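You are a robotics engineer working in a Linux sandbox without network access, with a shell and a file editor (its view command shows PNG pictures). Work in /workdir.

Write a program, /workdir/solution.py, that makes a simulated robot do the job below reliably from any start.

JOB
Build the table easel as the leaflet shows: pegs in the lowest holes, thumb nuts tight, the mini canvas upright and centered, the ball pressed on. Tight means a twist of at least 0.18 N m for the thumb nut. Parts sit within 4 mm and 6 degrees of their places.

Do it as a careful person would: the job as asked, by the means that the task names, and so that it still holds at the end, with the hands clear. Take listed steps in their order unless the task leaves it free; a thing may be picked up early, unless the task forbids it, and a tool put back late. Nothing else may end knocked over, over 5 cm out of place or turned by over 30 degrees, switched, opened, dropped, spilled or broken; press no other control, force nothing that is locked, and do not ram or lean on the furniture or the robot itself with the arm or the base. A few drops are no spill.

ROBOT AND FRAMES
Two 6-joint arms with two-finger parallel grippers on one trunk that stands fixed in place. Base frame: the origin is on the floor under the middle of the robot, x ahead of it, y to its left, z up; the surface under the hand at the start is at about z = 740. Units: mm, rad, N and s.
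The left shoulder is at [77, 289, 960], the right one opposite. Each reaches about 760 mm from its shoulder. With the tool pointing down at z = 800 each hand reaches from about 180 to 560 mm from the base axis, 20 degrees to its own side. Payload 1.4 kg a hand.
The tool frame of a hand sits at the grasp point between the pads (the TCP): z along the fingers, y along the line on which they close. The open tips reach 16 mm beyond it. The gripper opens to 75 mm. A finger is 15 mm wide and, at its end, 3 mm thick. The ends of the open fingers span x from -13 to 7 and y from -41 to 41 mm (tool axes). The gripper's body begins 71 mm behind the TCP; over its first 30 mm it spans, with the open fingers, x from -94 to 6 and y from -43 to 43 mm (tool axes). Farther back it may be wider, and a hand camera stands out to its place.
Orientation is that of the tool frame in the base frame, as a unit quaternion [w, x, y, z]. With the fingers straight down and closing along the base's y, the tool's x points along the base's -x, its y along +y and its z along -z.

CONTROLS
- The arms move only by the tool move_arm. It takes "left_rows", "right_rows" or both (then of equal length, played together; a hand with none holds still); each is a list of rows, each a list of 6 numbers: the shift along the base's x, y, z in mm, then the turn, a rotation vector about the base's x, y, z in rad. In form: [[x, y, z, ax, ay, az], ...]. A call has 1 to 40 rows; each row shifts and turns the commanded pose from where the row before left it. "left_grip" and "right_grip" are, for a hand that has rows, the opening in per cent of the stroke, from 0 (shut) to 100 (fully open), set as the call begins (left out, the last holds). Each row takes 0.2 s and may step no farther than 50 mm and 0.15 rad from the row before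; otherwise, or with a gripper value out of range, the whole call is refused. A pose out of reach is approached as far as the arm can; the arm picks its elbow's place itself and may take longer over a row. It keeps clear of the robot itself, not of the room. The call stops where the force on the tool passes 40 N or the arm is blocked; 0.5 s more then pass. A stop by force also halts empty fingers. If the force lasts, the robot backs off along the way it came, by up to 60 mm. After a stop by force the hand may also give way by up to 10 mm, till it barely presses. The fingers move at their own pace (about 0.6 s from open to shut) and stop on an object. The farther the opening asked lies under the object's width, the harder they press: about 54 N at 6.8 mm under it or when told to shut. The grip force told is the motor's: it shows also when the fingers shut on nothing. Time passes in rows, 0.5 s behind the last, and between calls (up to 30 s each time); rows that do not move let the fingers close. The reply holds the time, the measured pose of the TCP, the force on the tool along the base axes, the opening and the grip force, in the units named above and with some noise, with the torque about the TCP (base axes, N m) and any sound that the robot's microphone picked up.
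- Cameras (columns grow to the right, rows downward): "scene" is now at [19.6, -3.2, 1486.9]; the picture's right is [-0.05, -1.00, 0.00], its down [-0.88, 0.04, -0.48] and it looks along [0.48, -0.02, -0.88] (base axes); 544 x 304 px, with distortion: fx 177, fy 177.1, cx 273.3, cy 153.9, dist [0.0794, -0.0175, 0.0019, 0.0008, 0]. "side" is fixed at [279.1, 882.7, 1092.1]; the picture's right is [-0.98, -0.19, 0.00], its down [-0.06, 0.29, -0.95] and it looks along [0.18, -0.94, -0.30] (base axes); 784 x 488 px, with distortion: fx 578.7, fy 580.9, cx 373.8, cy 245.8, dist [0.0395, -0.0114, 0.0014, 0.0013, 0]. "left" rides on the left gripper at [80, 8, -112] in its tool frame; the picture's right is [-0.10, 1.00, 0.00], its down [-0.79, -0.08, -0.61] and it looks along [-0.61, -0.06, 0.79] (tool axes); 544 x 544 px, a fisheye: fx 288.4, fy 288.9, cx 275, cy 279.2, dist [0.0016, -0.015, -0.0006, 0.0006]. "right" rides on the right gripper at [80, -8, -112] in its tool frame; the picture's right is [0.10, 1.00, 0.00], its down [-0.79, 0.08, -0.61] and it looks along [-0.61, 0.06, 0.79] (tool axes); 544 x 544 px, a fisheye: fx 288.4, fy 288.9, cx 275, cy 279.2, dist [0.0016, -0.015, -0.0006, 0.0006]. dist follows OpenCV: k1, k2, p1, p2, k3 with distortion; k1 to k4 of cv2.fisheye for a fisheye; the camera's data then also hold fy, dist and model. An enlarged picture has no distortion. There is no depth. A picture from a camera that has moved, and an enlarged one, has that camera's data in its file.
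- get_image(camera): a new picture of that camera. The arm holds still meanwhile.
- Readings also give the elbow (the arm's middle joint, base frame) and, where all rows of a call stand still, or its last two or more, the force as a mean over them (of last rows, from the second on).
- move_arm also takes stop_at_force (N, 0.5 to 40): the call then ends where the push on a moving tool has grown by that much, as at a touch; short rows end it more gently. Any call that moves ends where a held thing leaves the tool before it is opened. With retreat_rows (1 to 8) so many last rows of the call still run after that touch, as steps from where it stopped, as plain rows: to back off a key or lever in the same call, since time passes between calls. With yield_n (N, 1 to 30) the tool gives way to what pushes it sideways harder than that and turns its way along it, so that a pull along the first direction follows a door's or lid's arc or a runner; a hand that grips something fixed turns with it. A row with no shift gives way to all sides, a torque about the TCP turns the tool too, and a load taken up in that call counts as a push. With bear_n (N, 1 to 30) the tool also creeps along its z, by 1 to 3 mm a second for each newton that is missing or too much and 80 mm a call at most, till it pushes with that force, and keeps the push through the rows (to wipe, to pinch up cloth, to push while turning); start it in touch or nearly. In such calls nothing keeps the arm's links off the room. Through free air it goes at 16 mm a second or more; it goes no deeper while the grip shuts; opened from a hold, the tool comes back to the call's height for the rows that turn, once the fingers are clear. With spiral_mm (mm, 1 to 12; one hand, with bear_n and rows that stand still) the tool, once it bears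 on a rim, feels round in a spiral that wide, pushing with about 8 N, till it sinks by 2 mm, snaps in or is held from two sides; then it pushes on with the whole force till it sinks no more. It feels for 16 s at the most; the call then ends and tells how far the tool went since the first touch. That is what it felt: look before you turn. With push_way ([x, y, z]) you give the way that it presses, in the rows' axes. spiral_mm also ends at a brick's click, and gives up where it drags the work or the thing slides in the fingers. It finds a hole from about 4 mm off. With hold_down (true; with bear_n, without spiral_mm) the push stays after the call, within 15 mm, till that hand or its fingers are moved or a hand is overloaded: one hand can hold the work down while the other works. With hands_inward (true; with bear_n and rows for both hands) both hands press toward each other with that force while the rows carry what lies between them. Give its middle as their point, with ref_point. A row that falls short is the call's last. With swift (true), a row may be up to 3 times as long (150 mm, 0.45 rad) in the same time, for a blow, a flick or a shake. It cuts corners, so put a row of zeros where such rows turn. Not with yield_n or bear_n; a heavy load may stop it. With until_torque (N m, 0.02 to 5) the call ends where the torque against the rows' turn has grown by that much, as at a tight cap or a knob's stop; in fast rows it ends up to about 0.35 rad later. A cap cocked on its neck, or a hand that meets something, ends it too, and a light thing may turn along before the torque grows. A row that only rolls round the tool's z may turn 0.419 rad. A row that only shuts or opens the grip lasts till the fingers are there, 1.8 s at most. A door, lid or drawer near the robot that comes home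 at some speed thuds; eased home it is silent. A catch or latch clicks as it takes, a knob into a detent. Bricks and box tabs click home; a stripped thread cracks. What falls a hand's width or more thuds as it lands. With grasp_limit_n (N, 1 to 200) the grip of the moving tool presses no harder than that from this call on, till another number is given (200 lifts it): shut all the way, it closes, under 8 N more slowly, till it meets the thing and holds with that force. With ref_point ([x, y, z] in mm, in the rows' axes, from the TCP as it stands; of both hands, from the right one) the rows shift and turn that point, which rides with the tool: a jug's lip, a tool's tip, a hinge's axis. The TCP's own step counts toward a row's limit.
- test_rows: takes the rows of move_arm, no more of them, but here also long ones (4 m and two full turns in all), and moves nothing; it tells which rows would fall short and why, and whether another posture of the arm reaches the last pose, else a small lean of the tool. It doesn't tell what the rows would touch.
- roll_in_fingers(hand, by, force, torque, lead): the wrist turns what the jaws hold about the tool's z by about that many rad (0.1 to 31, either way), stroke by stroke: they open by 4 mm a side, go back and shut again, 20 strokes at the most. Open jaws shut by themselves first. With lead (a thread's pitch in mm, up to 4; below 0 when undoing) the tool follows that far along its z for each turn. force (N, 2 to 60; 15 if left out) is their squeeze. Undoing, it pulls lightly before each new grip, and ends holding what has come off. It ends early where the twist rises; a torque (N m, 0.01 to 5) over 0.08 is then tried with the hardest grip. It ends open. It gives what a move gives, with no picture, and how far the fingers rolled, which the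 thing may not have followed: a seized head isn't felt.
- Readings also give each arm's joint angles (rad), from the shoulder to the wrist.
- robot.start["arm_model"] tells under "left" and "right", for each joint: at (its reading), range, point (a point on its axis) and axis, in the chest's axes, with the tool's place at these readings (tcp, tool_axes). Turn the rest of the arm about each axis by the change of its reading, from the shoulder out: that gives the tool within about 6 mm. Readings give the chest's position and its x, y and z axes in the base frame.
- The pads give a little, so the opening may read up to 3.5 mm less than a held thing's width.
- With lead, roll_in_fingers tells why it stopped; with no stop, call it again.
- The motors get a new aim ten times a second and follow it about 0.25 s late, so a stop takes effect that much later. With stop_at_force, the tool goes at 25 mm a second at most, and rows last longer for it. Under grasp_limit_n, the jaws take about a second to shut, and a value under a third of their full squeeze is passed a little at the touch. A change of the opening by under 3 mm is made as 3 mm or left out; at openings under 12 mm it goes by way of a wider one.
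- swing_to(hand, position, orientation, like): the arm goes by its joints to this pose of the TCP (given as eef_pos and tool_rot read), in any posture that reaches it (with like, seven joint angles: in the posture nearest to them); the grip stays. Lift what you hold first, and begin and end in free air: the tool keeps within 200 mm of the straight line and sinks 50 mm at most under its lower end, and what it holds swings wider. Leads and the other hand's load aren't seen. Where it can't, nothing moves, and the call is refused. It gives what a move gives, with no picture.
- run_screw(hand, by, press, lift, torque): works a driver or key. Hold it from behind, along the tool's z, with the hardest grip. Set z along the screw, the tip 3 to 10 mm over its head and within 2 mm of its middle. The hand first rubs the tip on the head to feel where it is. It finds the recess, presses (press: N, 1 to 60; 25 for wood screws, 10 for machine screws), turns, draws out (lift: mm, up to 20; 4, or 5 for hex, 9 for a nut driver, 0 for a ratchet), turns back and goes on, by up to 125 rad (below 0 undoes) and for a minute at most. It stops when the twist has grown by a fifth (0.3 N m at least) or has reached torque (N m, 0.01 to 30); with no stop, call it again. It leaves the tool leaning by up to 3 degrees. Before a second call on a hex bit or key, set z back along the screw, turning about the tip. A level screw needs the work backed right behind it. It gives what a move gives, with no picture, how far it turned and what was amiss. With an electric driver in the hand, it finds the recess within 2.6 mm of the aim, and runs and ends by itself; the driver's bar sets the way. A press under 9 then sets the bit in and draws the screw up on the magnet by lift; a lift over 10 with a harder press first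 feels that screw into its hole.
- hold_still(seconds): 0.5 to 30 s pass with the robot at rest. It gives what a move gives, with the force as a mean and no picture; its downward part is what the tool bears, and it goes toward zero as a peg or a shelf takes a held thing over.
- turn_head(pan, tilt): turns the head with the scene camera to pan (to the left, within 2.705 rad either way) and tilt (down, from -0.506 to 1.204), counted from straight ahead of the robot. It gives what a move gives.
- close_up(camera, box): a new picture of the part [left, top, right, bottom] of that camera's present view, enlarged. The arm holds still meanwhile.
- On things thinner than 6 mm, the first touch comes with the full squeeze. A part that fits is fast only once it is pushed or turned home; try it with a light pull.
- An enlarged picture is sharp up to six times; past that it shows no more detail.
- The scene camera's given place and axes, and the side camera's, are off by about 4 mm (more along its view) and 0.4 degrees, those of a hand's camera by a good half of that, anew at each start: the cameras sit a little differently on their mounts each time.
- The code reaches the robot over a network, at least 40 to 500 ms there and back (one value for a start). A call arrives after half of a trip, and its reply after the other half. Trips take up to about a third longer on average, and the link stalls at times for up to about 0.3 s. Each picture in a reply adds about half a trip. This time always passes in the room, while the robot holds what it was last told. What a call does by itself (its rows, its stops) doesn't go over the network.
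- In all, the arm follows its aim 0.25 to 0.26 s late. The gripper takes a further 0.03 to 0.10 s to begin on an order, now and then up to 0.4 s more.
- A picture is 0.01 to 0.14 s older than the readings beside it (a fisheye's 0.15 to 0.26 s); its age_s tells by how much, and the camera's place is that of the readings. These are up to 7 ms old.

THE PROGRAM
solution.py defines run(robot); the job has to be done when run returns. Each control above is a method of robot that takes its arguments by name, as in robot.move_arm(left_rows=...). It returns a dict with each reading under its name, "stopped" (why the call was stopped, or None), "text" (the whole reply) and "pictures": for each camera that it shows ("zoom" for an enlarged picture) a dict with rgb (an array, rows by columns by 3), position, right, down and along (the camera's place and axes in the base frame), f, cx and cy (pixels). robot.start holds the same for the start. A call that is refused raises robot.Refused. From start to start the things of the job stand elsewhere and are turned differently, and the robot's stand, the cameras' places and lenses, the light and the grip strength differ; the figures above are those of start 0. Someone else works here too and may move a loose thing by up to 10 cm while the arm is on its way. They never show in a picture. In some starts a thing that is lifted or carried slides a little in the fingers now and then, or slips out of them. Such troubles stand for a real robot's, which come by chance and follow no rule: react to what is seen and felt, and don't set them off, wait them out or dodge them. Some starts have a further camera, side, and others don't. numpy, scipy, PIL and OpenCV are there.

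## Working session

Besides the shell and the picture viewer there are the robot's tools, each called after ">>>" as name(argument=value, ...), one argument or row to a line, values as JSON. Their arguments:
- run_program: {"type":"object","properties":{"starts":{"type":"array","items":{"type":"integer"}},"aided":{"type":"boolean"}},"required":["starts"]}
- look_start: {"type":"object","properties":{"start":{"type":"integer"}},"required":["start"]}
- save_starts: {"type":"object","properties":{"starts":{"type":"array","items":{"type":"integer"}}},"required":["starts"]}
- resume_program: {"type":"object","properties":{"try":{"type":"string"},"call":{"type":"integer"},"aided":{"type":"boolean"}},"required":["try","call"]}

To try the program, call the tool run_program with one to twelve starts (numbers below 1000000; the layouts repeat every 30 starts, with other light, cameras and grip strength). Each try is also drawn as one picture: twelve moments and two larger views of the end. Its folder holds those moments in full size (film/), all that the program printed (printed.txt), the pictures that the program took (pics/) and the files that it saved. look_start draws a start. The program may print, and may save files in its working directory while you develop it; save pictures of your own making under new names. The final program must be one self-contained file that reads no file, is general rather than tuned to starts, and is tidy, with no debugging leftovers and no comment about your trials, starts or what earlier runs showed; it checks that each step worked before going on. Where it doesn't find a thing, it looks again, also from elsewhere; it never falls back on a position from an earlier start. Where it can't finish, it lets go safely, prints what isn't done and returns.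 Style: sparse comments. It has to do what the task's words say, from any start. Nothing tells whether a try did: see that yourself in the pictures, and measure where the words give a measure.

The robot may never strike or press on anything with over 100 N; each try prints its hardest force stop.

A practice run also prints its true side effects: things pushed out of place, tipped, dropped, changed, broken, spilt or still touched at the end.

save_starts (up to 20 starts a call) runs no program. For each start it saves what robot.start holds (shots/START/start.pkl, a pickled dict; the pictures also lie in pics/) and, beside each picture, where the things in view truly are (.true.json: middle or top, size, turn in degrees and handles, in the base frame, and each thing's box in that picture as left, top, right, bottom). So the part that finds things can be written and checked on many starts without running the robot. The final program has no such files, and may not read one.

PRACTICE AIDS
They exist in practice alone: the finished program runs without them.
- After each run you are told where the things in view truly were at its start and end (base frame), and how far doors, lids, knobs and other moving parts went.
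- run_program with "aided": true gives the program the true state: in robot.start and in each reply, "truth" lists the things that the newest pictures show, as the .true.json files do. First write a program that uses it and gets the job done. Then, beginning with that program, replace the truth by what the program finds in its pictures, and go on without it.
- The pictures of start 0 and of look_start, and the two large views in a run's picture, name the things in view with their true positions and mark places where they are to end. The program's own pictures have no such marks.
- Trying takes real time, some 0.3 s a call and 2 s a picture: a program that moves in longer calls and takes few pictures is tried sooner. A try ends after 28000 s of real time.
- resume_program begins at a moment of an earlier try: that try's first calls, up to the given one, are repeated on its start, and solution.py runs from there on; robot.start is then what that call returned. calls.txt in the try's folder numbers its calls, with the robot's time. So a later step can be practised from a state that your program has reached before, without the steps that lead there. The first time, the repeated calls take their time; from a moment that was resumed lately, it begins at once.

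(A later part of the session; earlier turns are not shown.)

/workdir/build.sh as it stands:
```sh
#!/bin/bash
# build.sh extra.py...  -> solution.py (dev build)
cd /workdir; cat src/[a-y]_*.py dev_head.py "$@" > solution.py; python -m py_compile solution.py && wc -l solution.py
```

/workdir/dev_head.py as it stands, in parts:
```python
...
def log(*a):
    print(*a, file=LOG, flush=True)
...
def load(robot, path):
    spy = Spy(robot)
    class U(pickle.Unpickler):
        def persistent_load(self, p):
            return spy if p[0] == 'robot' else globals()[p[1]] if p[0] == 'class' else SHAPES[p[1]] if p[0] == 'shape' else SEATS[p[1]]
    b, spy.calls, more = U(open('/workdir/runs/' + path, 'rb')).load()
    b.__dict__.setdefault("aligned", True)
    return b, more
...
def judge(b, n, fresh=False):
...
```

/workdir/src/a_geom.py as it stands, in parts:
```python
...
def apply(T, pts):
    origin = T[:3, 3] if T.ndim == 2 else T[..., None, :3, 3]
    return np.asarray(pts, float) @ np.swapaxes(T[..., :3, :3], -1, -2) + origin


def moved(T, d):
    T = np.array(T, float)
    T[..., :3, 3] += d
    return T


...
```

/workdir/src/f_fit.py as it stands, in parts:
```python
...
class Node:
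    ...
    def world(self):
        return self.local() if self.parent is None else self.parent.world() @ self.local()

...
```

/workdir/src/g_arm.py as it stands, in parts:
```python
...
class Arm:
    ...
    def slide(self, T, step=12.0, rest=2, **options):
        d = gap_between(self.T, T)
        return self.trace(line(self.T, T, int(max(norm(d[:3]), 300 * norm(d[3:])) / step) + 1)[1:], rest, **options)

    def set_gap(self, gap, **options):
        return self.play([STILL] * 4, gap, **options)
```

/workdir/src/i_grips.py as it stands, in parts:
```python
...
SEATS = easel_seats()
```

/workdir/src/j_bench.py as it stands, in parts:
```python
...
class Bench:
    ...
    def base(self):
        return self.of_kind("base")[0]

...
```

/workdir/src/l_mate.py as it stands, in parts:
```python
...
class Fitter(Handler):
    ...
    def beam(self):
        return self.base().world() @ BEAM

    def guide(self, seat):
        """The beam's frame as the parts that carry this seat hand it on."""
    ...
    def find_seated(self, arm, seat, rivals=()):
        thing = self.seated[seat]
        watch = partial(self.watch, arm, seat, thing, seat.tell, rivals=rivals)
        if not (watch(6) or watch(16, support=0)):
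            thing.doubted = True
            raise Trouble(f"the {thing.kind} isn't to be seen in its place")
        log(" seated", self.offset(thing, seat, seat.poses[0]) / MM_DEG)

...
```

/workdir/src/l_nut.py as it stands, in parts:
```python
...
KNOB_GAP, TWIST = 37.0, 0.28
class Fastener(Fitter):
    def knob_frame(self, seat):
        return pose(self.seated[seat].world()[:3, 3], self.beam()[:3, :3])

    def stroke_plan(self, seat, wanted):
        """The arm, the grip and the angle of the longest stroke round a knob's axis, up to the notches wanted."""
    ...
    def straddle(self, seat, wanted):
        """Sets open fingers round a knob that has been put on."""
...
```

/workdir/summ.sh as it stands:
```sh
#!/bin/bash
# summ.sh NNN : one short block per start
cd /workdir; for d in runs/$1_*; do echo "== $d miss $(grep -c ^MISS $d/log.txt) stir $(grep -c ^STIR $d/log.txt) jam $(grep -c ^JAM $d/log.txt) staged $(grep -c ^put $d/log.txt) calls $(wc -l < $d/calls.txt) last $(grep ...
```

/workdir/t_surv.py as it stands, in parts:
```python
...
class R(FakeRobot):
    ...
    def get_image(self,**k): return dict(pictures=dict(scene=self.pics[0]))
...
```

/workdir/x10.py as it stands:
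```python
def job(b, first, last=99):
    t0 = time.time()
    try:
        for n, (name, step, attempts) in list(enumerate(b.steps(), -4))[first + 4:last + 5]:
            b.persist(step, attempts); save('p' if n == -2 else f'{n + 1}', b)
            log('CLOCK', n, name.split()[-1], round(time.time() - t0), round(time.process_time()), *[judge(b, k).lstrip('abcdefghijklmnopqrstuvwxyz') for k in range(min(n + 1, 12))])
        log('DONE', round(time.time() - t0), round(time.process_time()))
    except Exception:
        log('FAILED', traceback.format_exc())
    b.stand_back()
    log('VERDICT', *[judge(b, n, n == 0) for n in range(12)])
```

>>> run_program(
  starts=[43,61,62,64,66,67,69,71,73,74,76,78],
  aided=true,
)

```text
start 43: the program ran to its end; ended at 1509 s after 720 calls; force stops 0; side effects: none; picture: runs/052_start43/film.png
truly, at the start (base frame, mm): easel base middle [476.0, 112.0, 764.0], turned -170.0 degrees; easel upright middle [533.0, 412.0, 748.0], turned 17.0 degrees; ledge peg middle [685.0, -170.0, 747.0], turned -130.0 degrees; easel upright middle [467.0, 340.0, 748.0], turned -4.0 degrees; ledge peg middle [508.0, -366.0, 747.0], turned 38.0 degrees; canvas ledge middle [401.0, -102.0, 750.0], turned 170.0 degrees; cross rail middle [415.0, -211.0, 748.0], turned -4.0 degrees; easel mast middle [320.0, 405.0, 746.0], turned -1.0 degrees; mini canvas middle [709.0, 358.0, 821.0], turned -102.0 degrees; canvas clamp middle [464.0, -453.0, 753.0], turned 108.0 degrees; thumb nut middle [707.0, -331.0, 747.0], turned -30.0 degrees; thumb nut middle [587.0, -151.0, 747.0], turned -22.0 degrees; mast ball middle [460.0, -290.0, 751.0], turned -18.0 degrees; peg holder middle [360.0, -300.0, 755.0], turned -90.0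 degrees
truly, at the end (base frame, mm): easel base middle [404.0, -46.0, 764.0], turned 164.0 degrees; easel upright middle [469.0, -54.0, 848.0], turned -18.0 degrees; ledge peg middle [347.0, -6.0, 803.0], turned 157.0 degrees; easel upright middle [344.0, -17.0, 848.0], turned -18.0 degrees; ledge peg middle [473.0, -42.0, 803.0], turned 159.0 degrees; canvas ledge middle [413.0, -17.0, 821.0], turned 164.0 degrees; cross rail middle [403.0, -48.0, 916.0], turned -16.0 degrees; easel mast middle [405.0, -44.0, 887.0], turned -16.0 degrees; mini canvas middle [412.0, -22.0, 898.0], turned 163.0 degrees; canvas clamp middle [404.0, -47.0, 976.0], turned 163.0 degrees; thumb nut middle [340.0, -31.0, 931.0], turned -68.0 degrees; thumb nut middle [465.0, -68.0, 931.0], turned 38.0 degrees; mast ball middle [398.0, -67.0, 1014.0], turned -3.0 degrees; peg holder middle [360.0, -300.0, 755.0], turned -90.0 degrees; wine charm box middle [380.0, -740.0, 753.0], turned -82.0 degrees

start 61: the program ran to its end; ended at 1790 s after 898 calls; force stops 0; side effects: none; picture: runs/052_start61/film.png
truly, at the start (base frame, mm): easel base middle [551.0, 133.0, 764.0], turned 5.0 degrees; easel upright middle [566.0, 399.0, 748.0], turned -11.0 degrees; ledge peg middle [392.0, -389.0, 747.0], turned -2.0 degrees; easel upright middle [450.0, 337.0, 748.0], turned 12.0 degrees; ledge peg middle [378.0, 53.0, 747.0], turned -50.0 degrees; canvas ledge middle [574.0, -83.0, 750.0], turned 20.0 degrees; cross rail middle [549.0, -243.0, 748.0], turned 17.0 degrees; easel mast middle [378.0, 291.0, 746.0], turned 0.0 degrees; mini canvas middle [738.0, 366.0, 821.0], turned -99.0 degrees; canvas clamp middle [723.0, 56.0, 753.0], turned -112.0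 degrees; thumb nut middle [494.0, -325.0, 747.0], turned -168.0 degrees; thumb nut middle [420.0, -159.0, 747.0], turned 130.0 degrees; mast ball middle [729.0, -206.0, 751.0], turned -16.0 degrees; peg holder middle [410.0, -300.0, 755.0], turned -90.0 degrees; wine charm box middle [430.0, -740.0, 753.0], turned -82.0 degrees
truly, at the end (base frame, mm): easel base middle [418.0, -94.0, 764.0], turned 88.0 degrees; easel upright middle [427.0, -159.0, 848.0], turned 87.0 degrees; ledge peg middle [439.0, -160.0, 803.0], turned 111.0 degrees; easel upright middle [432.0, -29.0, 848.0], turned 86.0 degrees; ledge peg middle [443.0, -30.0, 803.0], turned 82.0 degrees; canvas ledge middle [448.0, -95.0, 821.0], turned 88.0 degrees; cross rail middle [416.0, -94.0, 916.0], turned 88.0 degrees; easel mast middle [421.0, -94.0, 887.0], turned 88.0 degrees; mini canvas middle [444.0, -95.0, 898.0], turned 88.0 degrees; canvas clamp middle [417.0, -93.0, 976.0], turned 88.0 degrees; thumb nut middle [412.0, -159.0, 931.0], turned -131.0 degrees; thumb nut middle [417.0, -29.0, 931.0], turned 147.0 degrees; mast ball middle [397.0, -92.0, 1015.0], turned 49.0 degrees; peg holder middle [410.0, -300.0, 755.0], turned -90.0 degrees; wine charm box middle [430.0, -740.0, 753.0], turned -82.0 degrees

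start 62: the program ran to its end; ended at 1594 s after 774 calls; force stops 0; side effects: none; picture: runs/052_start62/film.png
truly, at the start (base frame, mm): easel base middle [517.0, 111.0, 764.0], turned -87.0 degrees; easel upright middle [418.0, 458.0, 748.0], turned -3.0 degrees; ledge peg middle [388.0, -104.0, 747.0], turned 152.0 degrees; easel upright middle [565.0, 393.0, 748.0], turned -6.0 degrees; ledge peg middle [440.0, -213.0, 747.0], turned 76.0 degrees; canvas ledge middle [533.0, -51.0, 750.0], turned 3.0 degrees; cross rail middle [580.0, -152.0, 748.0], turned -13.0 degrees; easel mast middle [347.0, 341.0, 746.0], turned -3.0 degrees; mini canvas middle [720.0, 381.0, 821.0], turned -85.0 degrees; canvas clamp middle [296.0, -122.0, 753.0], turned -178.0 degrees; thumb nut middle [362.0, -42.0, 747.0], turned -45.0 degrees; thumb nut middle [469.0, -362.0, 747.0], turned -4.0 degrees; mast ball middle [523.0, -291.0, 751.0], turned -48.0 degrees; peg holder middle [360.0, -250.0, 755.0], turned -90.0 degrees
truly, at the end (base frame, mm): easel base middle [386.0, 42.0, 764.0], turned 175.0 degrees; easel upright middle [321.0, 58.0, 848.0], turned -6.0 degrees; ledge peg middle [323.0, 71.0, 803.0], turned 167.0 degrees; easel upright middle [452.0, 47.0, 848.0], turned -5.0 degrees; ledge peg middle [453.0, 59.0, 803.0], turned 169.0 degrees; canvas ledge middle [388.0, 72.0, 821.0], turned 175.0 degrees; cross rail middle [386.0, 40.0, 916.0], turned -5.0 degrees; easel mast middle [386.0, 45.0, 887.0], turned -5.0 degrees; mini canvas middle [388.0, 67.0, 898.0], turned 175.0 degrees; canvas clamp middle [385.0, 41.0, 976.0], turned 175.0 degrees; thumb nut middle [320.0, 43.0, 931.0], turned -87.0 degrees; thumb nut middle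 [450.0, 32.0, 931.0], turned -43.0 degrees; mast ball middle [384.0, 20.0, 1014.0], turned -6.0 degrees; peg holder middle [360.0, -250.0, 755.0], turned -90.0 degrees; wine charm box middle [380.0, -690.0, 753.0], turned -82.0 degrees

start 64: the program ran to its end; ended at 1988 s after 762 calls; force stops 0; side effects: none; picture: runs/052_start64/film.png
truly, at the start (base frame, mm): easel base middle [564.0, 191.0, 764.0], turned -1.0 degrees; easel upright middle [504.0, 469.0, 748.0], turned -1.0 degrees; ledge peg middle [318.0, 257.0, 747.0], turned 81.0 degrees; easel upright middle [440.0, 514.0, 748.0], turned 10.0 degrees; ledge peg middle [305.0, -113.0, 747.0], turned -107.0 degrees; canvas ledge middle [332.0, 25.0, 750.0], turned -91.0 degrees; cross rail middle [476.0, 38.0, 748.0], turned -20.0 degrees; easel mast middle [368.0, 565.0, 746.0], turned 1.0 degrees; mini canvas middle [652.0, 498.0, 821.0], turned -114.0 degrees; canvas clamp middle [604.0, -154.0, 753.0], turned 76.0 degrees; thumb nut middle [432.0, -110.0, 747.0], turned 76.0 degrees; thumb nut middle [584.0, -245.0, 747.0], turned 10.0 degrees; mast ball middle [540.0, -67.0, 751.0], turned -75.0 degrees; wine charm box middle [380.0, -590.0, 753.0], turned -82.0 degrees; peg holder middle [360.0, -150.0, 755.0], turned -90.0 degrees; varnish jar middle [380.0, -690.0, 760.0], turned -90.0 degrees
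truly, at the end (base frame, mm): easel base middle [405.0, 24.0, 764.0], turned 166.0 degrees; easel upright middle [470.0, 19.0, 848.0], turned -15.0 degrees; ledge peg middle [473.0, 31.0, 803.0], turned 161.0 degrees; easel upright middle [345.0, 50.0, 848.0], turned -15.0 degrees; ledge peg middle [348.0, 62.0, 803.0], turned 161.0 degrees; canvas ledge middle [412.0, 53.0, 821.0], turned 166.0 degrees; cross rail middle [405.0, 22.0, 916.0], turned -14.0 degrees; easel mast middle [406.0, 26.0, 887.0], turned -14.0 degrees; mini canvas middle [412.0, 49.0, 898.0], turned 166.0 degrees; canvas clamp middle [405.0, 23.0, 976.0], turned 166.0 degrees; thumb nut middle [466.0, 5.0, 931.0], turned -79.0 degrees; thumb nut middle [341.0, 36.0, 931.0], turned -130.0 degrees; mast ball middle [401.0, 3.0, 1015.0], turned -91.0 degrees; wine charm box middle [380.0, -590.0, 753.0], turned -82.0 degrees; varnish jar middle [380.0, -690.0, 760.0], turned -90.0 degrees; brush box middle [490.0, -630.0, 751.0], turned -92.0 degrees

start 66: the program ran to its end; ended at 2038 s after 872 calls; force stops 0; side effects: none; picture: runs/052_start66/film.png
truly, at the start (base frame, mm): easel base middle [547.0, 183.0, 764.0], turned 2.0 degrees; easel upright middle [468.0, 400.0, 748.0], turned 5.0 degrees; ledge peg middle [367.0, 24.0, 747.0], turned 24.0 degrees; easel upright middle [515.0, 436.0, 748.0], turned 0.0 degrees; ledge peg middle [493.0, -357.0, 747.0], turned -157.0 degrees; canvas ledge middle [523.0, 4.0, 750.0], turned -1.0 degrees; cross rail middle [538.0, -120.0, 748.0], turned -6.0 degrees; easel mast middle [397.0, 387.0, 746.0], turned -3.0 degrees; mini canvas middle [614.0, 456.0, 821.0], turned -71.0 degrees; canvas clamp middle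 [665.0, -205.0, 753.0], turned -130.0 degrees; thumb nut middle [589.0, -60.0, 747.0], turned 115.0 degrees; thumb nut middle [684.0, -13.0, 747.0], turned -173.0 degrees; mast ball middle [358.0, -62.0, 751.0], turned 40.0 degrees; peg holder middle [410.0, -200.0, 755.0], turned -90.0 degrees; canvas holder middle [615.0, 456.0, 755.0], turned -71.0 degrees
truly, at the end (base frame, mm): easel base middle [460.0, 127.0, 764.0], turned 44.0 degrees; easel upright middle [422.0, 74.0, 848.0], turned 44.0 degrees; ledge peg middle [430.0, 65.0, 803.0], turned 39.0 degrees; easel upright middle [514.0, 164.0, 848.0], turned 44.0 degrees; ledge peg middle [523.0, 156.0, 803.0], turned 48.0 degrees; canvas ledge middle [481.0, 105.0, 821.0], turned 44.0 degrees; cross rail middle [459.0, 129.0, 916.0], turned 44.0 degrees; easel mast middle [462.0, 125.0, 887.0], turned 44.0 degrees; mini canvas middle [477.0, 107.0, 898.0], turned 45.0 degrees; canvas clamp middle [460.0, 129.0, 976.0], turned 44.0 degrees; thumb nut middle [411.0, 84.0, 930.0], turned 165.0 degrees; thumb nut middle [504.0, 175.0, 930.0], turned 126.0 degrees; mast ball middle [445.0, 144.0, 1014.0], turned 58.0 degrees; wine charm box middle [430.0, -640.0, 753.0], turned -82.0 degrees; varnish jar middle [430.0, -740.0, 760.0], turned -90.0 degrees; peg holder middle [410.0, -200.0, 755.0], turned -90.0 degrees

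start 67: the program ran to its end; ended at 1579 s after 766 calls; force stops 0; side effects: none; picture: runs/052_start67/film.png
truly, at the start (base frame, mm): easel base middle [488.0, 184.0, 764.0], turned -138.0 degrees; easel upright middle [347.0, 457.0, 748.0], turned 3.0 degrees; ledge peg middle [422.0, -200.0, 747.0], turned 87.0 degrees; easel upright middle [410.0, 448.0, 748.0], turned -5.0 degrees; ledge peg middle [445.0, -118.0, 747.0], turned -41.0 degrees; canvas ledge middle [289.0, 128.0, 750.0], turned 85.0 degrees; cross rail middle [357.0, -28.0, 748.0], turned -7.0 degrees; easel mast middle [292.0, 498.0, 746.0], turned 4.0 degrees; mini canvas middle [510.0, 468.0, 821.0], turned -108.0 degrees; canvas clamp middle [522.0, -37.0, 753.0], turned -139.0 degrees; thumb nut middle [267.0, -126.0, 747.0], turned 54.0 degrees; thumb nut middle [618.0, -75.0, 747.0], turned -154.0 degrees; mast ball middle [612.0, -5.0, 751.0], turned -87.0 degrees; peg holder middle [310.0, -200.0, 755.0], turned -90.0 degrees; wine charm box middle [330.0, -640.0, 753.0], turned -82.0 degrees; canvas holder middle [510.0, 468.0, 755.0], turned -108.0 degrees
truly, at the end (base frame, mm): easel base middle [339.0, 109.0, 764.0], turned 176.0 degrees; easel upright middle [404.0, 116.0, 848.0], turned -5.0 degrees; ledge peg middle [405.0, 128.0, 803.0], turned 170.0 degrees; easel upright middle [275.0, 124.0, 848.0], turned -5.0 degrees; ledge peg middle [275.0, 137.0, 803.0], turned 179.0 degrees; canvas ledge middle [341.0, 139.0, 821.0], turned 176.0 degrees; cross rail middle [338.0, 107.0, 916.0], turned -4.0 degrees; easel mast middle [339.0, 112.0, 887.0], turned -4.0 degrees; mini canvas middle [340.0, 135.0, 898.0], turned 176.0 degrees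; canvas clamp middle [339.0, 107.0, 976.0], turned 175.0 degrees; thumb nut middle [403.0, 101.0, 930.0], turned -160.0 degrees; thumb nut middle [274.0, 109.0, 930.0], turned -106.0 degrees; mast ball middle [337.0, 87.0, 1014.0], turned -109.0 degrees; wine charm box middle [330.0, -640.0, 753.0], turned -82.0 degrees; canvas holder middle [510.0, 468.0, 755.0], turned -108.0 degrees; varnish jar middle [330.0, -740.0, 760.0], turned -90.0 degrees

start 69: the program ran to its end; ended at 1806 s after 787 calls; force stops 0; side effects: none; picture: runs/052_start69/film.png
truly, at the start (base frame, mm): easel base middle [402.0, 237.0, 764.0], turned -124.0 degrees; easel upright middle [498.0, 482.0, 748.0], turned -1.0 degrees; ledge peg middle [312.0, -65.0, 747.0], turned 113.0 degrees; easel upright middle [407.0, 483.0, 748.0], turned 9.0 degrees; ledge peg middle [618.0, -172.0, 747.0], turned -94.0 degrees; canvas ledge middle [430.0, 24.0, 750.0], turned -167.0 degrees; cross rail middle [435.0, -72.0, 748.0], turned 178.0 degrees; easel mast middle [329.0, 561.0, 746.0], turned 1.0 degrees; mini canvas middle [678.0, 510.0, 821.0], turned -118.0 degrees; canvas clamp middle [363.0, -250.0, 753.0], turned -109.0 degrees; thumb nut middle [630.0, 191.0, 747.0], turned -11.0 degrees; thumb nut middle [650.0, -69.0, 747.0], turned -12.0 degrees; mast ball middle [645.0, 244.0, 751.0], turned 34.0 degrees; wine charm box middle [380.0, -590.0, 753.0], turned -82.0 degrees; peg holder middle [360.0, -150.0, 755.0], turned -90.0 degrees; varnish jar middle [380.0, -690.0, 760.0], turned -90.0 degrees
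truly, at the end (base frame, mm): easel base middle [408.0, 4.0, 764.0], turned 165.0 degrees; easel upright middle [349.0, 31.0, 848.0], turned -16.0 degrees; ledge peg middle [477.0, 9.0, 803.0], turned 162.0 degrees; easel upright middle [474.0, -2.0, 848.0], turned -17.0 degrees; ledge peg middle [352.0, 44.0, 803.0], turned 160.0 degrees; canvas ledge middle [416.0, 33.0, 821.0], turned 165.0 degrees; cross rail middle [408.0, 2.0, 916.0], turned -15.0 degrees; easel mast middle [409.0, 7.0, 887.0], turned -15.0 degrees; mini canvas middle [414.0, 29.0, 898.0], turned 165.0 degrees; canvas clamp middle [407.0, 3.0, 976.0], turned 165.0 degrees; thumb nut middle [345.0, 17.0, 931.0], turned -37.0 degrees; thumb nut middle [470.0, -17.0, 931.0], turned 52.0 degrees; mast ball middle [402.0, -17.0, 1014.0], turned -19.0 degrees; wine charm box middle [380.0, -590.0, 753.0], turned -82.0 degrees; varnish jar middle [380.0, -690.0, 760.0], turned -90.0 degrees; brush box middle [490.0, -630.0, 751.0], turned -92.0 degrees

start 71: the program ran to its end; ended at 1866 s after 805 calls; force stops 0; side effects: none; picture: runs/052_start71/film.png
truly, at the start (base frame, mm): easel base middle [438.0, 226.0, 764.0], turned 170.0 degrees; easel upright middle [313.0, 470.0, 748.0], turned 5.0 degrees; ledge peg middle [394.0, -135.0, 747.0], turned -50.0 degrees; easel upright middle [434.0, 480.0, 748.0], turned 1.0 degrees; ledge peg middle [294.0, -24.0, 747.0], turned 115.0 degrees; canvas ledge middle [500.0, -259.0, 750.0], turned 97.0 degrees; cross rail middle [411.0, -17.0, 748.0], turned -122.0 degrees; easel mast middle [231.0, 456.0, 746.0], turned -5.0 degrees; mini canvas middle [508.0, 489.0, 821.0], turned -91.0 degrees; canvas clamp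 middle [370.0, -265.0, 753.0], turned -46.0 degrees; thumb nut middle [509.0, 75.0, 747.0], turned -35.0 degrees; thumb nut middle [528.0, 1.0, 747.0], turned -12.0 degrees; mast ball middle [260.0, -276.0, 751.0], turned -13.0 degrees; wine charm box middle [280.0, -640.0, 753.0], turned -82.0 degrees; peg holder middle [260.0, -200.0, 755.0], turned -90.0 degrees; brush box middle [390.0, -680.0, 751.0], turned -92.0 degrees
truly, at the end (base frame, mm): easel base middle [333.0, 24.0, 764.0], turned 164.0 degrees; easel upright middle [398.0, 17.0, 848.0], turned -16.0 degrees; ledge peg middle [276.0, 64.0, 803.0], turned 161.0 degrees; easel upright middle [273.0, 53.0, 848.0], turned -17.0 degrees; ledge peg middle [402.0, 29.0, 803.0], turned 155.0 degrees; canvas ledge middle [341.0, 53.0, 821.0], turned 164.0 degrees; cross rail middle [332.0, 23.0, 916.0], turned 164.0 degrees; easel mast middle [333.0, 27.0, 887.0], turned -16.0 degrees; mini canvas middle [340.0, 50.0, 898.0], turned 164.0 degrees; canvas clamp middle [333.0, 23.0, 976.0], turned 164.0 degrees; thumb nut middle [394.0, 3.0, 931.0], turned -17.0 degrees; thumb nut middle [269.0, 38.0, 931.0], turned -13.0 degrees; mast ball middle [327.0, 4.0, 1014.0], turned -78.0 degrees; wine charm box middle [280.0, -640.0, 753.0], turned -82.0 degrees; brush box middle [390.0, -680.0, 751.0], turned -92.0 degrees; canvas holder middle [509.0, 489.0, 755.0], turned -91.0 degrees

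start 73: the program ran to its end; ended at 1727 s after 778 calls; force stops 0; side effects: none; picture: runs/052_start73/film.png
truly, at the start (base frame, mm): easel base middle [476.0, 112.0, 764.0], turned -170.0 degrees; easel upright middle [533.0, 412.0, 748.0], turned 17.0 degrees; ledge peg middle [685.0, -170.0, 747.0], turned -130.0 degrees; easel upright middle [467.0, 340.0, 748.0], turned -4.0 degrees; ledge peg middle [508.0, -366.0, 747.0], turned 38.0 degrees; canvas ledge middle [401.0, -102.0, 750.0], turned 170.0 degrees; cross rail middle [415.0, -211.0, 748.0], turned -4.0 degrees; easel mast middle [320.0, 405.0, 746.0], turned -1.0 degrees; mini canvas middle [709.0, 358.0, 821.0], turned -102.0 degrees; canvas clamp middle [464.0, -453.0, 753.0], turned 108.0 degrees; thumb nut middle [707.0, -331.0, 747.0], turned -30.0 degrees; thumb nut middle [587.0, -151.0, 747.0], turned -22.0 degrees; mast ball middle [460.0, -290.0, 751.0], turned -18.0 degrees; peg holder middle [360.0, -300.0, 755.0], turned -90.0 degrees
truly, at the end (base frame, mm): easel base middle [406.0, -69.0, 764.0], turned 165.0 degrees; easel upright middle [471.0, -75.0, 848.0], turned -16.0 degrees; ledge peg middle [349.0, -30.0, 803.0], turned 137.0 degrees; easel upright middle [346.0, -41.0, 848.0], turned -17.0 degrees; ledge peg middle [475.0, -63.0, 803.0], turned 159.0 degrees; canvas ledge middle [414.0, -40.0, 821.0], turned 165.0 degrees; cross rail middle [406.0, -71.0, 916.0], turned -15.0 degrees; easel mast middle [406.0, -66.0, 887.0], turned -15.0 degrees; mini canvas middle [412.0, -44.0, 898.0], turned 165.0 degrees; canvas clamp middle [406.0, -70.0, 976.0], turned 165.0 degrees; thumb nut middle [342.0, -55.0, 931.0], turned -22.0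 degrees; thumb nut middle [468.0, -89.0, 931.0], turned -80.0 degrees; mast ball middle [400.0, -89.0, 1015.0], turned -18.0 degrees; peg holder middle [360.0, -300.0, 755.0], turned -90.0 degrees; wine charm box middle [380.0, -740.0, 753.0], turned -82.0 degrees

start 74: the program ran to its end; ended at 1602 s after 752 calls; force stops 0; side effects: none; picture: runs/052_start74/film.png
truly, at the start (base frame, mm): easel base middle [485.0, 132.0, 764.0], turned -7.0 degrees; easel upright middle [360.0, 393.0, 748.0], turned -13.0 degrees; ledge peg middle [352.0, -443.0, 747.0], turned 66.0 degrees; easel upright middle [413.0, 347.0, 748.0], turned 1.0 degrees; ledge peg middle [377.0, -372.0, 747.0], turned -136.0 degrees; canvas ledge middle [496.0, -55.0, 750.0], turned -176.0 degrees; cross rail middle [337.0, -167.0, 748.0], turned -21.0 degrees; easel mast middle [282.0, 288.0, 746.0], turned 9.0 degrees; mini canvas middle [550.0, 408.0, 821.0], turned -115.0 degrees; canvas clamp middle [478.0, -299.0, 753.0], turned 30.0 degrees; thumb nut middle [554.0, -356.0, 747.0], turned 65.0 degrees; thumb nut middle [387.0, -301.0, 747.0], turned 143.0 degrees; mast ball middle [517.0, -177.0, 751.0], turned -44.0 degrees; peg holder middle [310.0, -300.0, 755.0], turned -90.0 degrees; canvas holder middle [551.0, 408.0, 755.0], turned -115.0 degrees
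truly, at the end (base frame, mm): easel base middle [361.0, 1.0, 764.0], turned 164.0 degrees; easel upright middle [301.0, 29.0, 848.0], turned -17.0 degrees; ledge peg middle [430.0, 5.0, 803.0], turned 161.0 degrees; easel upright middle [427.0, -6.0, 848.0], turned -17.0 degrees; ledge peg middle [305.0, 41.0, 803.0], turned 160.0 degrees; canvas ledge middle [370.0, 30.0, 821.0], turned 164.0 degrees; cross rail middle [361.0, -1.0, 916.0], turned -15.0 degrees; easel mast middle [362.0, 4.0, 887.0], turned -16.0 degrees; mini canvas middle [368.0, 26.0, 898.0], turned 164.0 degrees; canvas clamp middle [361.0, 0.0, 976.0], turned 164.0 degrees; thumb nut middle [297.0, 15.0, 931.0], turned -143.0 degrees; thumb nut middle [423.0, -20.0, 931.0], turned 141.0 degrees; mast ball middle [356.0, -20.0, 1015.0], turned -43.0 degrees; peg holder middle [310.0, -300.0, 755.0], turned -90.0 degrees; wine charm box middle [330.0, -740.0, 753.0], turned -82.0 degrees; canvas holder middle [551.0, 408.0, 755.0], turned -115.0 degrees

start 76: the program ran to its end; ended at 1723 s after 810 calls; force stops 0; side effects: none; picture: runs/052_start76/film.png
truly, at the start (base frame, mm): easel base middle [504.0, 202.0, 764.0], turned -98.0 degrees; easel upright middle [376.0, 467.0, 748.0], turned -5.0 degrees; ledge peg middle [681.0, -244.0, 747.0], turned -162.0 degrees; easel upright middle [456.0, 422.0, 748.0], turned 8.0 degrees; ledge peg middle [368.0, -107.0, 747.0], turned -74.0 degrees; canvas ledge middle [452.0, 26.0, 750.0], turned -4.0 degrees; cross rail middle [518.0, -75.0, 748.0], turned 23.0 degrees; easel mast middle [317.0, 488.0, 746.0], turned 2.0 degrees; mini canvas middle [685.0, 443.0, 821.0], turned -89.0 degrees; canvas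 clamp middle [664.0, -64.0, 753.0], turned -167.0 degrees; thumb nut middle [422.0, -313.0, 747.0], turned -100.0 degrees; thumb nut middle [645.0, 136.0, 747.0], turned 107.0 degrees; mast ball middle [449.0, -218.0, 751.0], turned -66.0 degrees; wine charm box middle [380.0, -640.0, 753.0], turned -82.0 degrees; peg holder middle [360.0, -200.0, 755.0], turned -90.0 degrees; varnish jar middle [380.0, -740.0, 760.0], turned -90.0 degrees
truly, at the end (base frame, mm): easel base middle [409.0, 22.0, 764.0], turned 165.0 degrees; easel upright middle [349.0, 49.0, 848.0], turned -16.0 degrees; ledge peg middle [352.0, 61.0, 803.0], turned -11.0 degrees; easel upright middle [474.0, 16.0, 848.0], turned -16.0 degrees; ledge peg middle [478.0, 28.0, 803.0], turned 158.0 degrees; canvas ledge middle [417.0, 51.0, 821.0], turned 165.0 degrees; cross rail middle [408.0, 20.0, 916.0], turned -15.0 degrees; easel mast middle [410.0, 25.0, 887.0], turned -15.0 degrees; mini canvas middle [416.0, 47.0, 898.0], turned 165.0 degrees; canvas clamp middle [409.0, 20.0, 976.0], turned 165.0 degrees; thumb nut middle [471.0, 2.0, 931.0], turned -136.0 degrees; thumb nut middle [345.0, 35.0, 931.0], turned 86.0 degrees; mast ball middle [404.0, 1.0, 1014.0], turned -28.0 degrees; wine charm box middle [380.0, -640.0, 753.0], turned -82.0 degrees; varnish jar middle [380.0, -740.0, 760.0], turned -90.0 degrees; peg holder middle [360.0, -200.0, 755.0], turned -90.0 degrees

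start 78: the program ran to its end; ended at 1870 s after 826 calls; force stops 0; side effects: none; picture: runs/052_start78/film.png
truly, at the start (base frame, mm): easel base middle [452.0, 204.0, 764.0], turned 26.0 degrees; easel upright middle [323.0, 496.0, 748.0], turned 6.0 degrees; ledge peg middle [537.0, -128.0, 747.0], turned 5.0 degrees; easel upright middle [427.0, 488.0, 748.0], turned -6.0 degrees; ledge peg middle [247.0, 133.0, 747.0], turned 156.0 degrees; canvas ledge middle [372.0, -12.0, 750.0], turned 1.0 degrees; cross rail middle [363.0, -102.0, 748.0], turned 16.0 degrees; easel mast middle [233.0, 516.0, 746.0], turned -14.0 degrees; mini canvas middle [586.0, 461.0, 821.0], turned -82.0 degrees; canvas clamp middle [340.0, -278.0, 753.0], turned -67.0 degrees; thumb nut middle [243.0, 53.0, 747.0], turned -99.0 degrees; thumb nut middle [490.0, -217.0, 747.0], turned -91.0 degrees; mast ball middle [326.0, -175.0, 751.0], turned 82.0 degrees; peg holder middle [260.0, -200.0, 755.0], turned -90.0 degrees; canvas holder middle [587.0, 461.0, 755.0], turned -82.0 degrees; leaflet middle [701.0, 29.0, 873.0], turned -91.0 degrees
truly, at the end (base frame, mm): easel base middle [397.0, 29.0, 764.0], turned 13.0 degrees; easel upright middle [336.0, 4.0, 848.0], turned 12.0 degrees; ledge peg middle [465.0, 22.0, 803.0], turned 18.0 degrees; easel upright middle [462.0, 33.0, 848.0], turned 12.0 degrees; ledge peg middle [339.0, -7.0, 803.0], turned 17.0 degrees; canvas ledge middle [403.0, 0.0, 821.0], turned 13.0 degrees; cross rail middle [396.0, 32.0, 916.0], turned -167.0 degrees; easel mast middle [397.0, 27.0, 887.0], turned 13.0 degrees; mini canvas middle [401.0, 5.0, 898.0], turned 13.0 degrees; canvas clamp middle [397.0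, 32.0, 976.0], turned 13.0 degrees; thumb nut middle [332.0, 19.0, 930.0], turned -10.0 degrees; thumb nut middle [459.0, 48.0, 930.0], turned -86.0 degrees; mast ball middle [392.0, 52.0, 1014.0], turned 125.0 degrees; wine charm box middle [280.0, -640.0, 753.0], turned -82.0 degrees; brush box middle [390.0, -680.0, 751.0], turned -92.0 degrees; varnish jar middle [280.0, -740.0, 760.0], turned -90.0 degrees
```

```bash
cd /workdir; ./summ.sh 052 8
```

```text
== runs/052_start43 miss 0 stir 3 jam 0 staged 3 calls 720 last 15 ball 1305 122
698:DONE 1305 122
VERDICT upright[0,1,0] upright[1,0,0] peg[0,-1,0] peg[1,-1,0] ledge[-1,0,-1] rail[0,2,1] nut[0,1,1] nut[1,0,1] mast[0,2,0] canvas[-1,3,-1] clamp[0,3,-1] ball[0,4,-2]
== runs/052_start61 miss 2 stir 4 jam 3 staged 6 calls 898 last 15 ball 1495 148
298:   # 285 move_arm heard: thud stopped in row 27 (right hand): the held thing left the tool; the commanded 
299:TROUBLE the right arm was stopped: stopped in row 27 (right hand): the held thing left the tool; the comma
817:DONE 1495 148
VERDICT upright[0,0,0] upright[0,0,0] peg[0,-2,0] peg[0,-1,0] ledge[0,0,-1] rail[0,2,1] nut[0,1,1] nut[0,0,1] mast[0,2,0] canvas[0,3,-1] clamp[1,3,-1] ball[1,3,-1]
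== runs/052_start62 miss 1 stir 3 jam 3 staged 4 calls 774 last 15 ball 1394 122
724:DONE 1394 122
VERDICT upright[0,1,0] upright[1,1,0] peg[0,-1,0] peg[0,-2,0] ledge[1,0,-1] rail[0,2,1] nut[0,1,1] nut[1,2,1] mast[0,2,0] canvas[0,4,-1] clamp[1,3,-1] ball[0,4,-2]
== runs/052_start64 miss 1 stir 3 jam 0 staged 4 calls 762 last 15 ball 1495 124
705:DONE 1495 124
VERDICT upright[1,1,0] upright[0,1,0] peg[1,-1,0] peg[-1,-1,0] ledge[0,0,-1] rail[0,1,1] nut[1,1,1] nut[0,1,1] mast[0,2,0] canvas[-1,3,-1] clamp[0,3,-1] ball[-1,3,-1]
== runs/052_start66 miss 1 stir 1 jam 6 staged 6 calls 872 last 15 ball 1607 154
144:TROUBLE the peg isn't where it was 
662:RESEAT canvas left 0.9428571428571428 False
823:DONE 1607 154
VERDICT upright[1,0,0] upright[0,1,0] peg[0,-2,0] peg[0,-1,0] ledge[0,0,-1] rail[1,2,1] nut[0,0,0] nut[0,1,0] mast[0,2,0] canvas[-2,3,-1] clamp[1,4,-1] ball[1,5,-2]
== runs/052_start67 miss 1 stir 3 jam 6 staged 3 calls 766 last 15 ball 1408 128
732:DONE 1408 128
VERDICT upright[1,0,0] upright[0,1,0] peg[0,-2,0] peg[1,-2,0] ledge[0,0,-1] rail[1,2,1] nut[1,1,0] nut[0,2,0] mast[0,2,0] canvas[1,3,-1] clamp[0,4,-1] ball[0,4,-2]
== runs/052_start69 miss 0 stir 3 jam 2 staged 5 calls 787 last 15 ball 1456 125
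138:TROUBLE the ledge isn't where it was 
748:DONE 1456 125
VERDICT upright[0,0,0] upright[-1,1,0] peg[0,-1,0] peg[-1,-2,-1] ledge[0,0,-1] rail[-1,1,1] nut[0,1,1] nut[-1,1,1] mast[0,2,0] canvas[1,3,-1] clamp[1,3,-1] ball[0,4,-2]
== runs/052_start71 miss 1 stir 3 jam 3 staged 5 calls 805 last 15 ball 1484 132
736:DONE 1484 132
VERDICT upright[1,0,0] upright[1,0,0] peg[0,-2,0] peg[1,-1,0] ledge[0,0,-1] rail[1,1,1] nut[1,0,1] nut[0,1,1] mast[1,2,0] canvas[0,2,-1] clamp[0,3,-1] ball[0,3,-2]
== runs/052_start73 miss 0 stir 1 jam 0 staged 4 calls 778 last 15 ball 1432 130
177:TROUBLE the upright isn't where it was 
305:   # 270 move_arm stopped in row 5 (left hand): the held thing left the tool; the commanded pose is now th
307:TROUBLE the ledge has slipped from the fingers 
752:DONE 1432 130
VERDICT upright[1,1,0] upright[0,0,0] peg[0,-2,0] peg[0,-1,0] ledge[0,0,-1] rail[-1,1,1] nut[0,0,1] nut[0,0,1] mast[1,2,0] canvas[1,3,-1] clamp[0,3,-1] ball[1,3,-1]
== runs/052_start74 miss 0 stir 0 jam 4 staged 3 calls 752 last 15 ball 1424 132
290:TROUBLE the ledge isn't where it was 
730:DONE 1424 132
VERDICT upright[0,0,0] upright[0,1,0] peg[0,-1,0] peg[0,-1,0] ledge[-1,0,-1] rail[-1,1,1] nut[0,0,1] nut[0,1,1] mast[0,2,0] canvas[0,3,-1] clamp[0,3,-1] ball[-1,4,-1]
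== runs/052_start76 miss 0 stir 0 jam 0 staged 4 calls 810 last 15 ball 1436 142
253:   # 230 move_arm stopped in row 5 (right hand): the held thing left the tool; the commanded pose is now t
254:TROUBLE the peg has slipped from the fingers 
275:TROUBLE the peg isn't where it was 
373:   # 367 move_arm stopped in row 5 (right hand): the held thing left the tool; the commanded pose is now t
374:TROUBLE the rail has slipped from the fingers 
767:DONE 1436 142
VERDICT upright[1,1,0] upright[0,1,0] peg[0,-2,0] peg[0,-1,0] ledge[0,0,-1] rail[0,2,1] nut[0,0,1] nut[0,1,1] mast[0,2,0] canvas[0,3,-1] clamp[-1,4,-1] ball[-1,4,-2]
== runs/052_start78 miss 1 stir 5 jam 7 staged 4 calls 826 last 11 ball 1510 136
667:TROUBLE the clamp isn't in the fingers as it should be 
757:TROUBLE the canvas holder isn't back in its place 
763:TROUBLE the canvas holder isn't back in its place 
769:TROUBLE the canvas holder isn't back in its place 
775:TROUBLE the canvas holder isn't back in its place 
VERDICT upright[0,1,0] upright[-1,1,0] peg[0,0,0] peg[0,0,0] ledge[-1,1,-1] rail[0,3,1] nut[-1,2,0] nut[0,2,0] mast[0,3,0] canvas[-2,4,-1] clamp[1,5,-1] ball[0,6,-1]
```

```bash
cd /workdir; grep -n "SAVED 1[12]\|LEAN" runs/052_start{78,66,62}/log.txt; sed -n '/^CLOCK 11/,$p' runs/052_start78/log.txt | cut -c1-140 | head -32; grep "^CLOCK" runs/052_start78/log.txt | cut -d' ' -f2,3,6- | cut -c1-150; grep -h "HOLDER\|UNRACK" runs/052_start{66,78}/log.txt | head
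```

```text
runs/052_start78/log.txt:714:SAVED 11 call 752
runs/052_start78/log.txt:728:SAVED 11h767 call 767
runs/052_start78/log.txt:753:  LEAN [-0.59  4.26 -0.03]
runs/052_start78/log.txt:754:SAVED 12 call 799
runs/052_start66/log.txt:735:SAVED 11 call 801
runs/052_start66/log.txt:749:SAVED 11h814 call 814
runs/052_start66/log.txt:776:  LEAN [0.29 3.67 0.1 ]
runs/052_start66/log.txt:777:SAVED 12 call 848
runs/052_start62/log.txt:648:SAVED 11 call 711
runs/052_start62/log.txt:662:SAVED 11h724 call 724
runs/052_start62/log.txt:685:  LEAN [ 0.58  2.   -0.1 ]
runs/052_start62/log.txt:686:SAVED 12 call 754
CLOCK 11 ball 1510 136 [0,2,0] [-1,2,0] [0,0,0] [0,0,0] [-1,1,-1] [0,4,0] [0,3,0] [0,3,0] [0,4,0] [-2,4,-1] [0,6,-1] [1,7,0]
HOLDER [  77.16   11.28    0.     -0.     -0.   -179.05]
TROUBLE the canvas holder isn't back in its place 
SAVED t799 call 799
confirm base 0.97 0.83
confirm holder 0.92 0.99
confirm block 0.96 0.97
HOLDER [  77.16   11.25    0.     -0.     -0.   -179.04]
TROUBLE the canvas holder isn't back in its place 
SAVED t807 call 807
confirm base 0.98 0.83
confirm holder 0.92 1.0
confirm block 0.96 0.97
HOLDER [  77.16   11.25    0.     -0.     -0.   -179.04]
TROUBLE the canvas holder isn't back in its place 
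SAVED t815 call 815
confirm base 0.98 0.83
confirm holder 0.93 1.0
confirm block 0.96 0.97
HOLDER [  77.16   11.26    0.     -0.     -0.   -179.04]
TROUBLE the canvas holder isn't back in its place 
SAVED t822 call 822
FAILED Traceback (most recent call last):
  File "solution.py", line 2900, in job
    b.persist(step, attempts); save('p' if n == -2 else f'{n + 1}', b)
    ~~~~~~~~~^^^^^^^^^^^^^^^^
  File "solution.py", line 2772, in persist
    return step()
  File "solution.py", line 1920, in restore_holder
    raise Trouble("the canvas holder isn't back in its place")
<run_path>.Trouble: the canvas holder isn't back in its place

-4 ready
-3 bearings
-2 parts
-1 down
0 upright [0,2,0]
1 upright [1,2,0] [0,1,0]
2 peg [0,2,0] [1,3,0] [1,-1,0]
3 peg [0,2,0] [0,3,0] [1,-1,0] [1,0,0]
4 ledge [1,0,0] [0,1,0] [1,-1,0] [1,-1,0] [0,0,-1]
5 rail [0,1,0] [0,2,0] [1,-1,0] [1,0,0] [0,0,-1] [0,1,1]
6 nut [0,1,0] [0,1,0] [0,-1,0] [1,-1,0] [-1,1,-1] [0,1,1] [0,1,0]
7 nut [0,2,0] [-1,2,0] [-1,0,0] [0,0,0] [-1,1,-1] [0,4,0] [0,3,0] [0,3,0]
8 mast [0,2,0] [-1,2,0] [-1,0,0] [0,0,0] [-1,1,-1] [0,4,0] [0,3,0] [0,3,0] [0,4,0]
9 canvas [0,2,0] [-1,1,0] [0,0,0] [0,0,0] [-1,1,-1] [0,3,0] [0,3,0] [0,3,0] [0,3,0] [-2,4,-1]
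10 clamp [0,2,0] [-1,2,0] [0,0,0] [0,0,0] [-1,1,-1] [0,4,0] [0,3,0] [0,3,0] [0,4,0] [-2,4,-1] [0,6,-1]
11 ball [0,2,0] [-1,2,0] [0,0,0] [0,0,0] [-1,1,-1] [0,4,0] [0,3,0] [0,3,0] [0,4,0] [-2,4,-1] [0,6,-1] [1,7,0]
UNRACK 1.0 [-1.48 -0.52  5.99  3.32 -9.43  0.  ] [-86.79 -30.53   0.  ]
HOLDER [86.79 30.53 -0.    0.    0.   -0.  ]
HOLDER [ 4.38  3.31 -0.    0.    0.    0.14]
UNRACK 1.0 [-1.16 -0.16  4.81  1.11 -7.92 -0.  ] [-91.11 -12.76   0.  ]
HOLDER [  77.16   11.28    0.     -0.     -0.   -179.05]
HOLDER [  77.16   11.25    0.     -0.     -0.   -179.04]
HOLDER [  77.16   11.25    0.     -0.     -0.   -179.04]
HOLDER [  77.16   11.26    0.     -0.     -0.   -179.04]
```

```bash
cd /workdir; cat > x16.py <<'EOF'
def run(robot):
    b, more = load(robot, '052_start78/state_12.pkl')
    seat = SEATS[11]
    def report(tag, arm):
        b.find_seated(arm, seat)
        lean = b.beam()[:3, :3].T @ (apply(b.guide(seat), seat.lead) - apply(b.beam(), seat.lead))
        b.robot.get_image(camera='scene')
        log('RES', tag, lean, b.base().world()[:2, 3], *[judge(b, k) for k in (0, 1, 5, 8, 9, 10, 11)])
        return lean
    arm = b.straddle(seat, 1)[0]
    lean = report('start', arm)
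    for F in (3, -9, 6, -9, 10, 10):
        arm.slide(b.knob_frame(seat) @ b.stroke_plan(seat, 1)[1], 6, trust=0.4)
        arm.set_gap(0)
        T, R = arm.T, b.beam()[:3, :3]
        home = moved(T, -R @ (lean * (1, 1, 0)))
        arm.slide(moved(home, -F * R[:, 1]), 2, trust=0)
        log('  out', F, R.T @ (arm.T[:3, 3] - home[:3, 3]), arm.force)
        if F > 0:
            arm.slide(home, 2, trust=0)
            log('  back', R.T @ (arm.T[:3, 3] - home[:3, 3]), arm.force)
        arm.set_gap(KNOB_GAP)
        lean = report(F, arm)
EOF
./build.sh x10.py x16.py
```

```text
2929 solution.py
```

>>> resume_program(
  try="052_start78",
  call=799,
  aided=true,
)

```text
start 78: the program ran to its end; ended at 1897 s after 47 calls; force stops 0; side effects: none; picture: runs/053_start78/film.png
truly, at the start (base frame, mm): easel base middle [452.0, 204.0, 764.0], turned 26.0 degrees; easel upright middle [323.0, 496.0, 748.0], turned 6.0 degrees; ledge peg middle [537.0, -128.0, 747.0], turned 5.0 degrees; easel upright middle [427.0, 488.0, 748.0], turned -6.0 degrees; ledge peg middle [247.0, 133.0, 747.0], turned 156.0 degrees; canvas ledge middle [372.0, -12.0, 750.0], turned 1.0 degrees; cross rail middle [363.0, -102.0, 748.0], turned 16.0 degrees; easel mast middle [233.0, 516.0, 746.0], turned -14.0 degrees; mini canvas middle [586.0, 461.0, 821.0], turned -82.0 degrees; canvas clamp middle [340.0, -278.0, 753.0], turned -67.0 degrees; thumb nut middle [243.0, 53.0, 747.0], turned -99.0 degrees; thumb nut middle [490.0, -217.0, 747.0], turned -91.0 degrees; mast ball middle [326.0, -175.0, 751.0], turned 82.0 degrees; peg holder middle [260.0, -200.0, 755.0], turned -90.0 degrees; canvas holder middle [587.0, 461.0, 755.0], turned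 -82.0 degrees; leaflet middle [701.0, 29.0, 873.0], turned -91.0 degrees
truly, at the end (base frame, mm): easel base middle [397.0, 29.0, 764.0], turned 13.0 degrees; easel upright middle [336.0, 5.0, 848.0], turned 12.0 degrees; ledge peg middle [465.0, 22.0, 803.0], turned 19.0 degrees; easel upright middle [462.0, 33.0, 848.0], turned 12.0 degrees; ledge peg middle [339.0, -7.0, 803.0], turned 17.0 degrees; canvas ledge middle [403.0, 0.0, 821.0], turned 13.0 degrees; cross rail middle [396.0, 33.0, 915.0], turned -167.0 degrees; easel mast middle [397.0, 28.0, 887.0], turned 13.0 degrees; mini canvas middle [401.0, 5.0, 898.0], turned 13.0 degrees; canvas clamp middle [397.0, 33.0, 976.0], turned 13.0 degrees; thumb nut middle [332.0, 20.0, 930.0], turned -10.0 degrees; thumb nut middle [459.0, 49.0, 930.0], turned -86.0 degrees; mast ball middle [392.0, 53.0, 1014.0], turned 125.0 degrees; wine charm box middle [280.0, -640.0, 753.0], turned -82.0 degrees; leaflet middle [701.0, 29.0, 873.0], turned -91.0 degrees; brush box middle [390.0, -680.0, 751.0], turned -92.0 degrees
```

```bash
cd /workdir; grep -e ^RES -e "^  out" -e "^  back" runs/053_start78/log.txt
```

```text
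RES start [-0.15  3.21 -0.02] [400.28  21.52] upright[0,1,0] upright[-1,1,0] rail[0,3,1] mast[0,3,0] canvas[-2,4,-1] clamp[1,5,-1] ball[0,6,-1]
  out 3 [-0.88  0.11  0.77] [-3.03  2.76  0.16]
  back [-0.37  1.69  0.76] [-1.77  0.6   0.42]
RES 3 [0.38 2.67 0.11] [400.24  21.76] upright[0,1,0] upright[-1,1,0] rail[0,3,1] mast[0,3,0] canvas[-2,4,-1] clamp[1,5,-1] ball[0,6,-1]
  out -9 [0.08 6.43 0.13] [ 2.7  -2.66  1.85]
RES -9 [-0.1   3.42 -0.04] [400.32  23.12] upright[0,2,0] upright[-1,2,0] rail[0,4,0] mast[0,4,0] canvas[-1,5,-1] clamp[0,6,-1] ball[1,8,-1]
  out 6 [-0.43 -2.39 -0.01] [-3.59  2.89 -3.09]
  back [-0.19  1.18  0.23] [ 2.72 -2.66  2.11]
RES 6 [0.61 2.77 0.1 ] [399.98  22.13] upright[0,2,0] upright[-1,1,0] rail[0,3,0] mast[0,4,0] canvas[-2,4,-1] clamp[1,6,-1] ball[2,6,-1]
  out -9 [1.   6.06 0.37] [ 3.12 -3.3   0.93]
RES -9 [-0.09  3.45 -0.08] [400.06  23.37] upright[0,2,0] upright[-1,2,0] rail[0,4,0] mast[0,4,0] canvas[-1,5,-1] clamp[0,7,-1] ball[1,8,-1]
  out 10 [-0.77 -5.02 -0.3 ] [-2.47  2.45  0.1 ]
  back [ 0.14  1.08 -0.11] [ 0.97 -0.87  2.76]
RES 10 [0.25 2.67 0.02] [400.19  22.79] upright[0,2,0] upright[-1,1,0] rail[0,3,0] mast[0,4,0] canvas[-2,4,-1] clamp[1,6,-1] ball[2,6,-1]
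  out 10 [-0.62 -5.55 -0.26] [-3.44  3.71  0.18]
  back [-0.03  0.07 -0.37] [ 2.82 -1.86  4.04]
RES 10 [0.19 2.12 0.12] [399.48  22.87] upright[0,2,0] upright[-1,1,0] rail[0,4,0] mast[0,4,0] canvas[-2,4,-1] clamp[1,6,-1] ball[1,7,-1]
```

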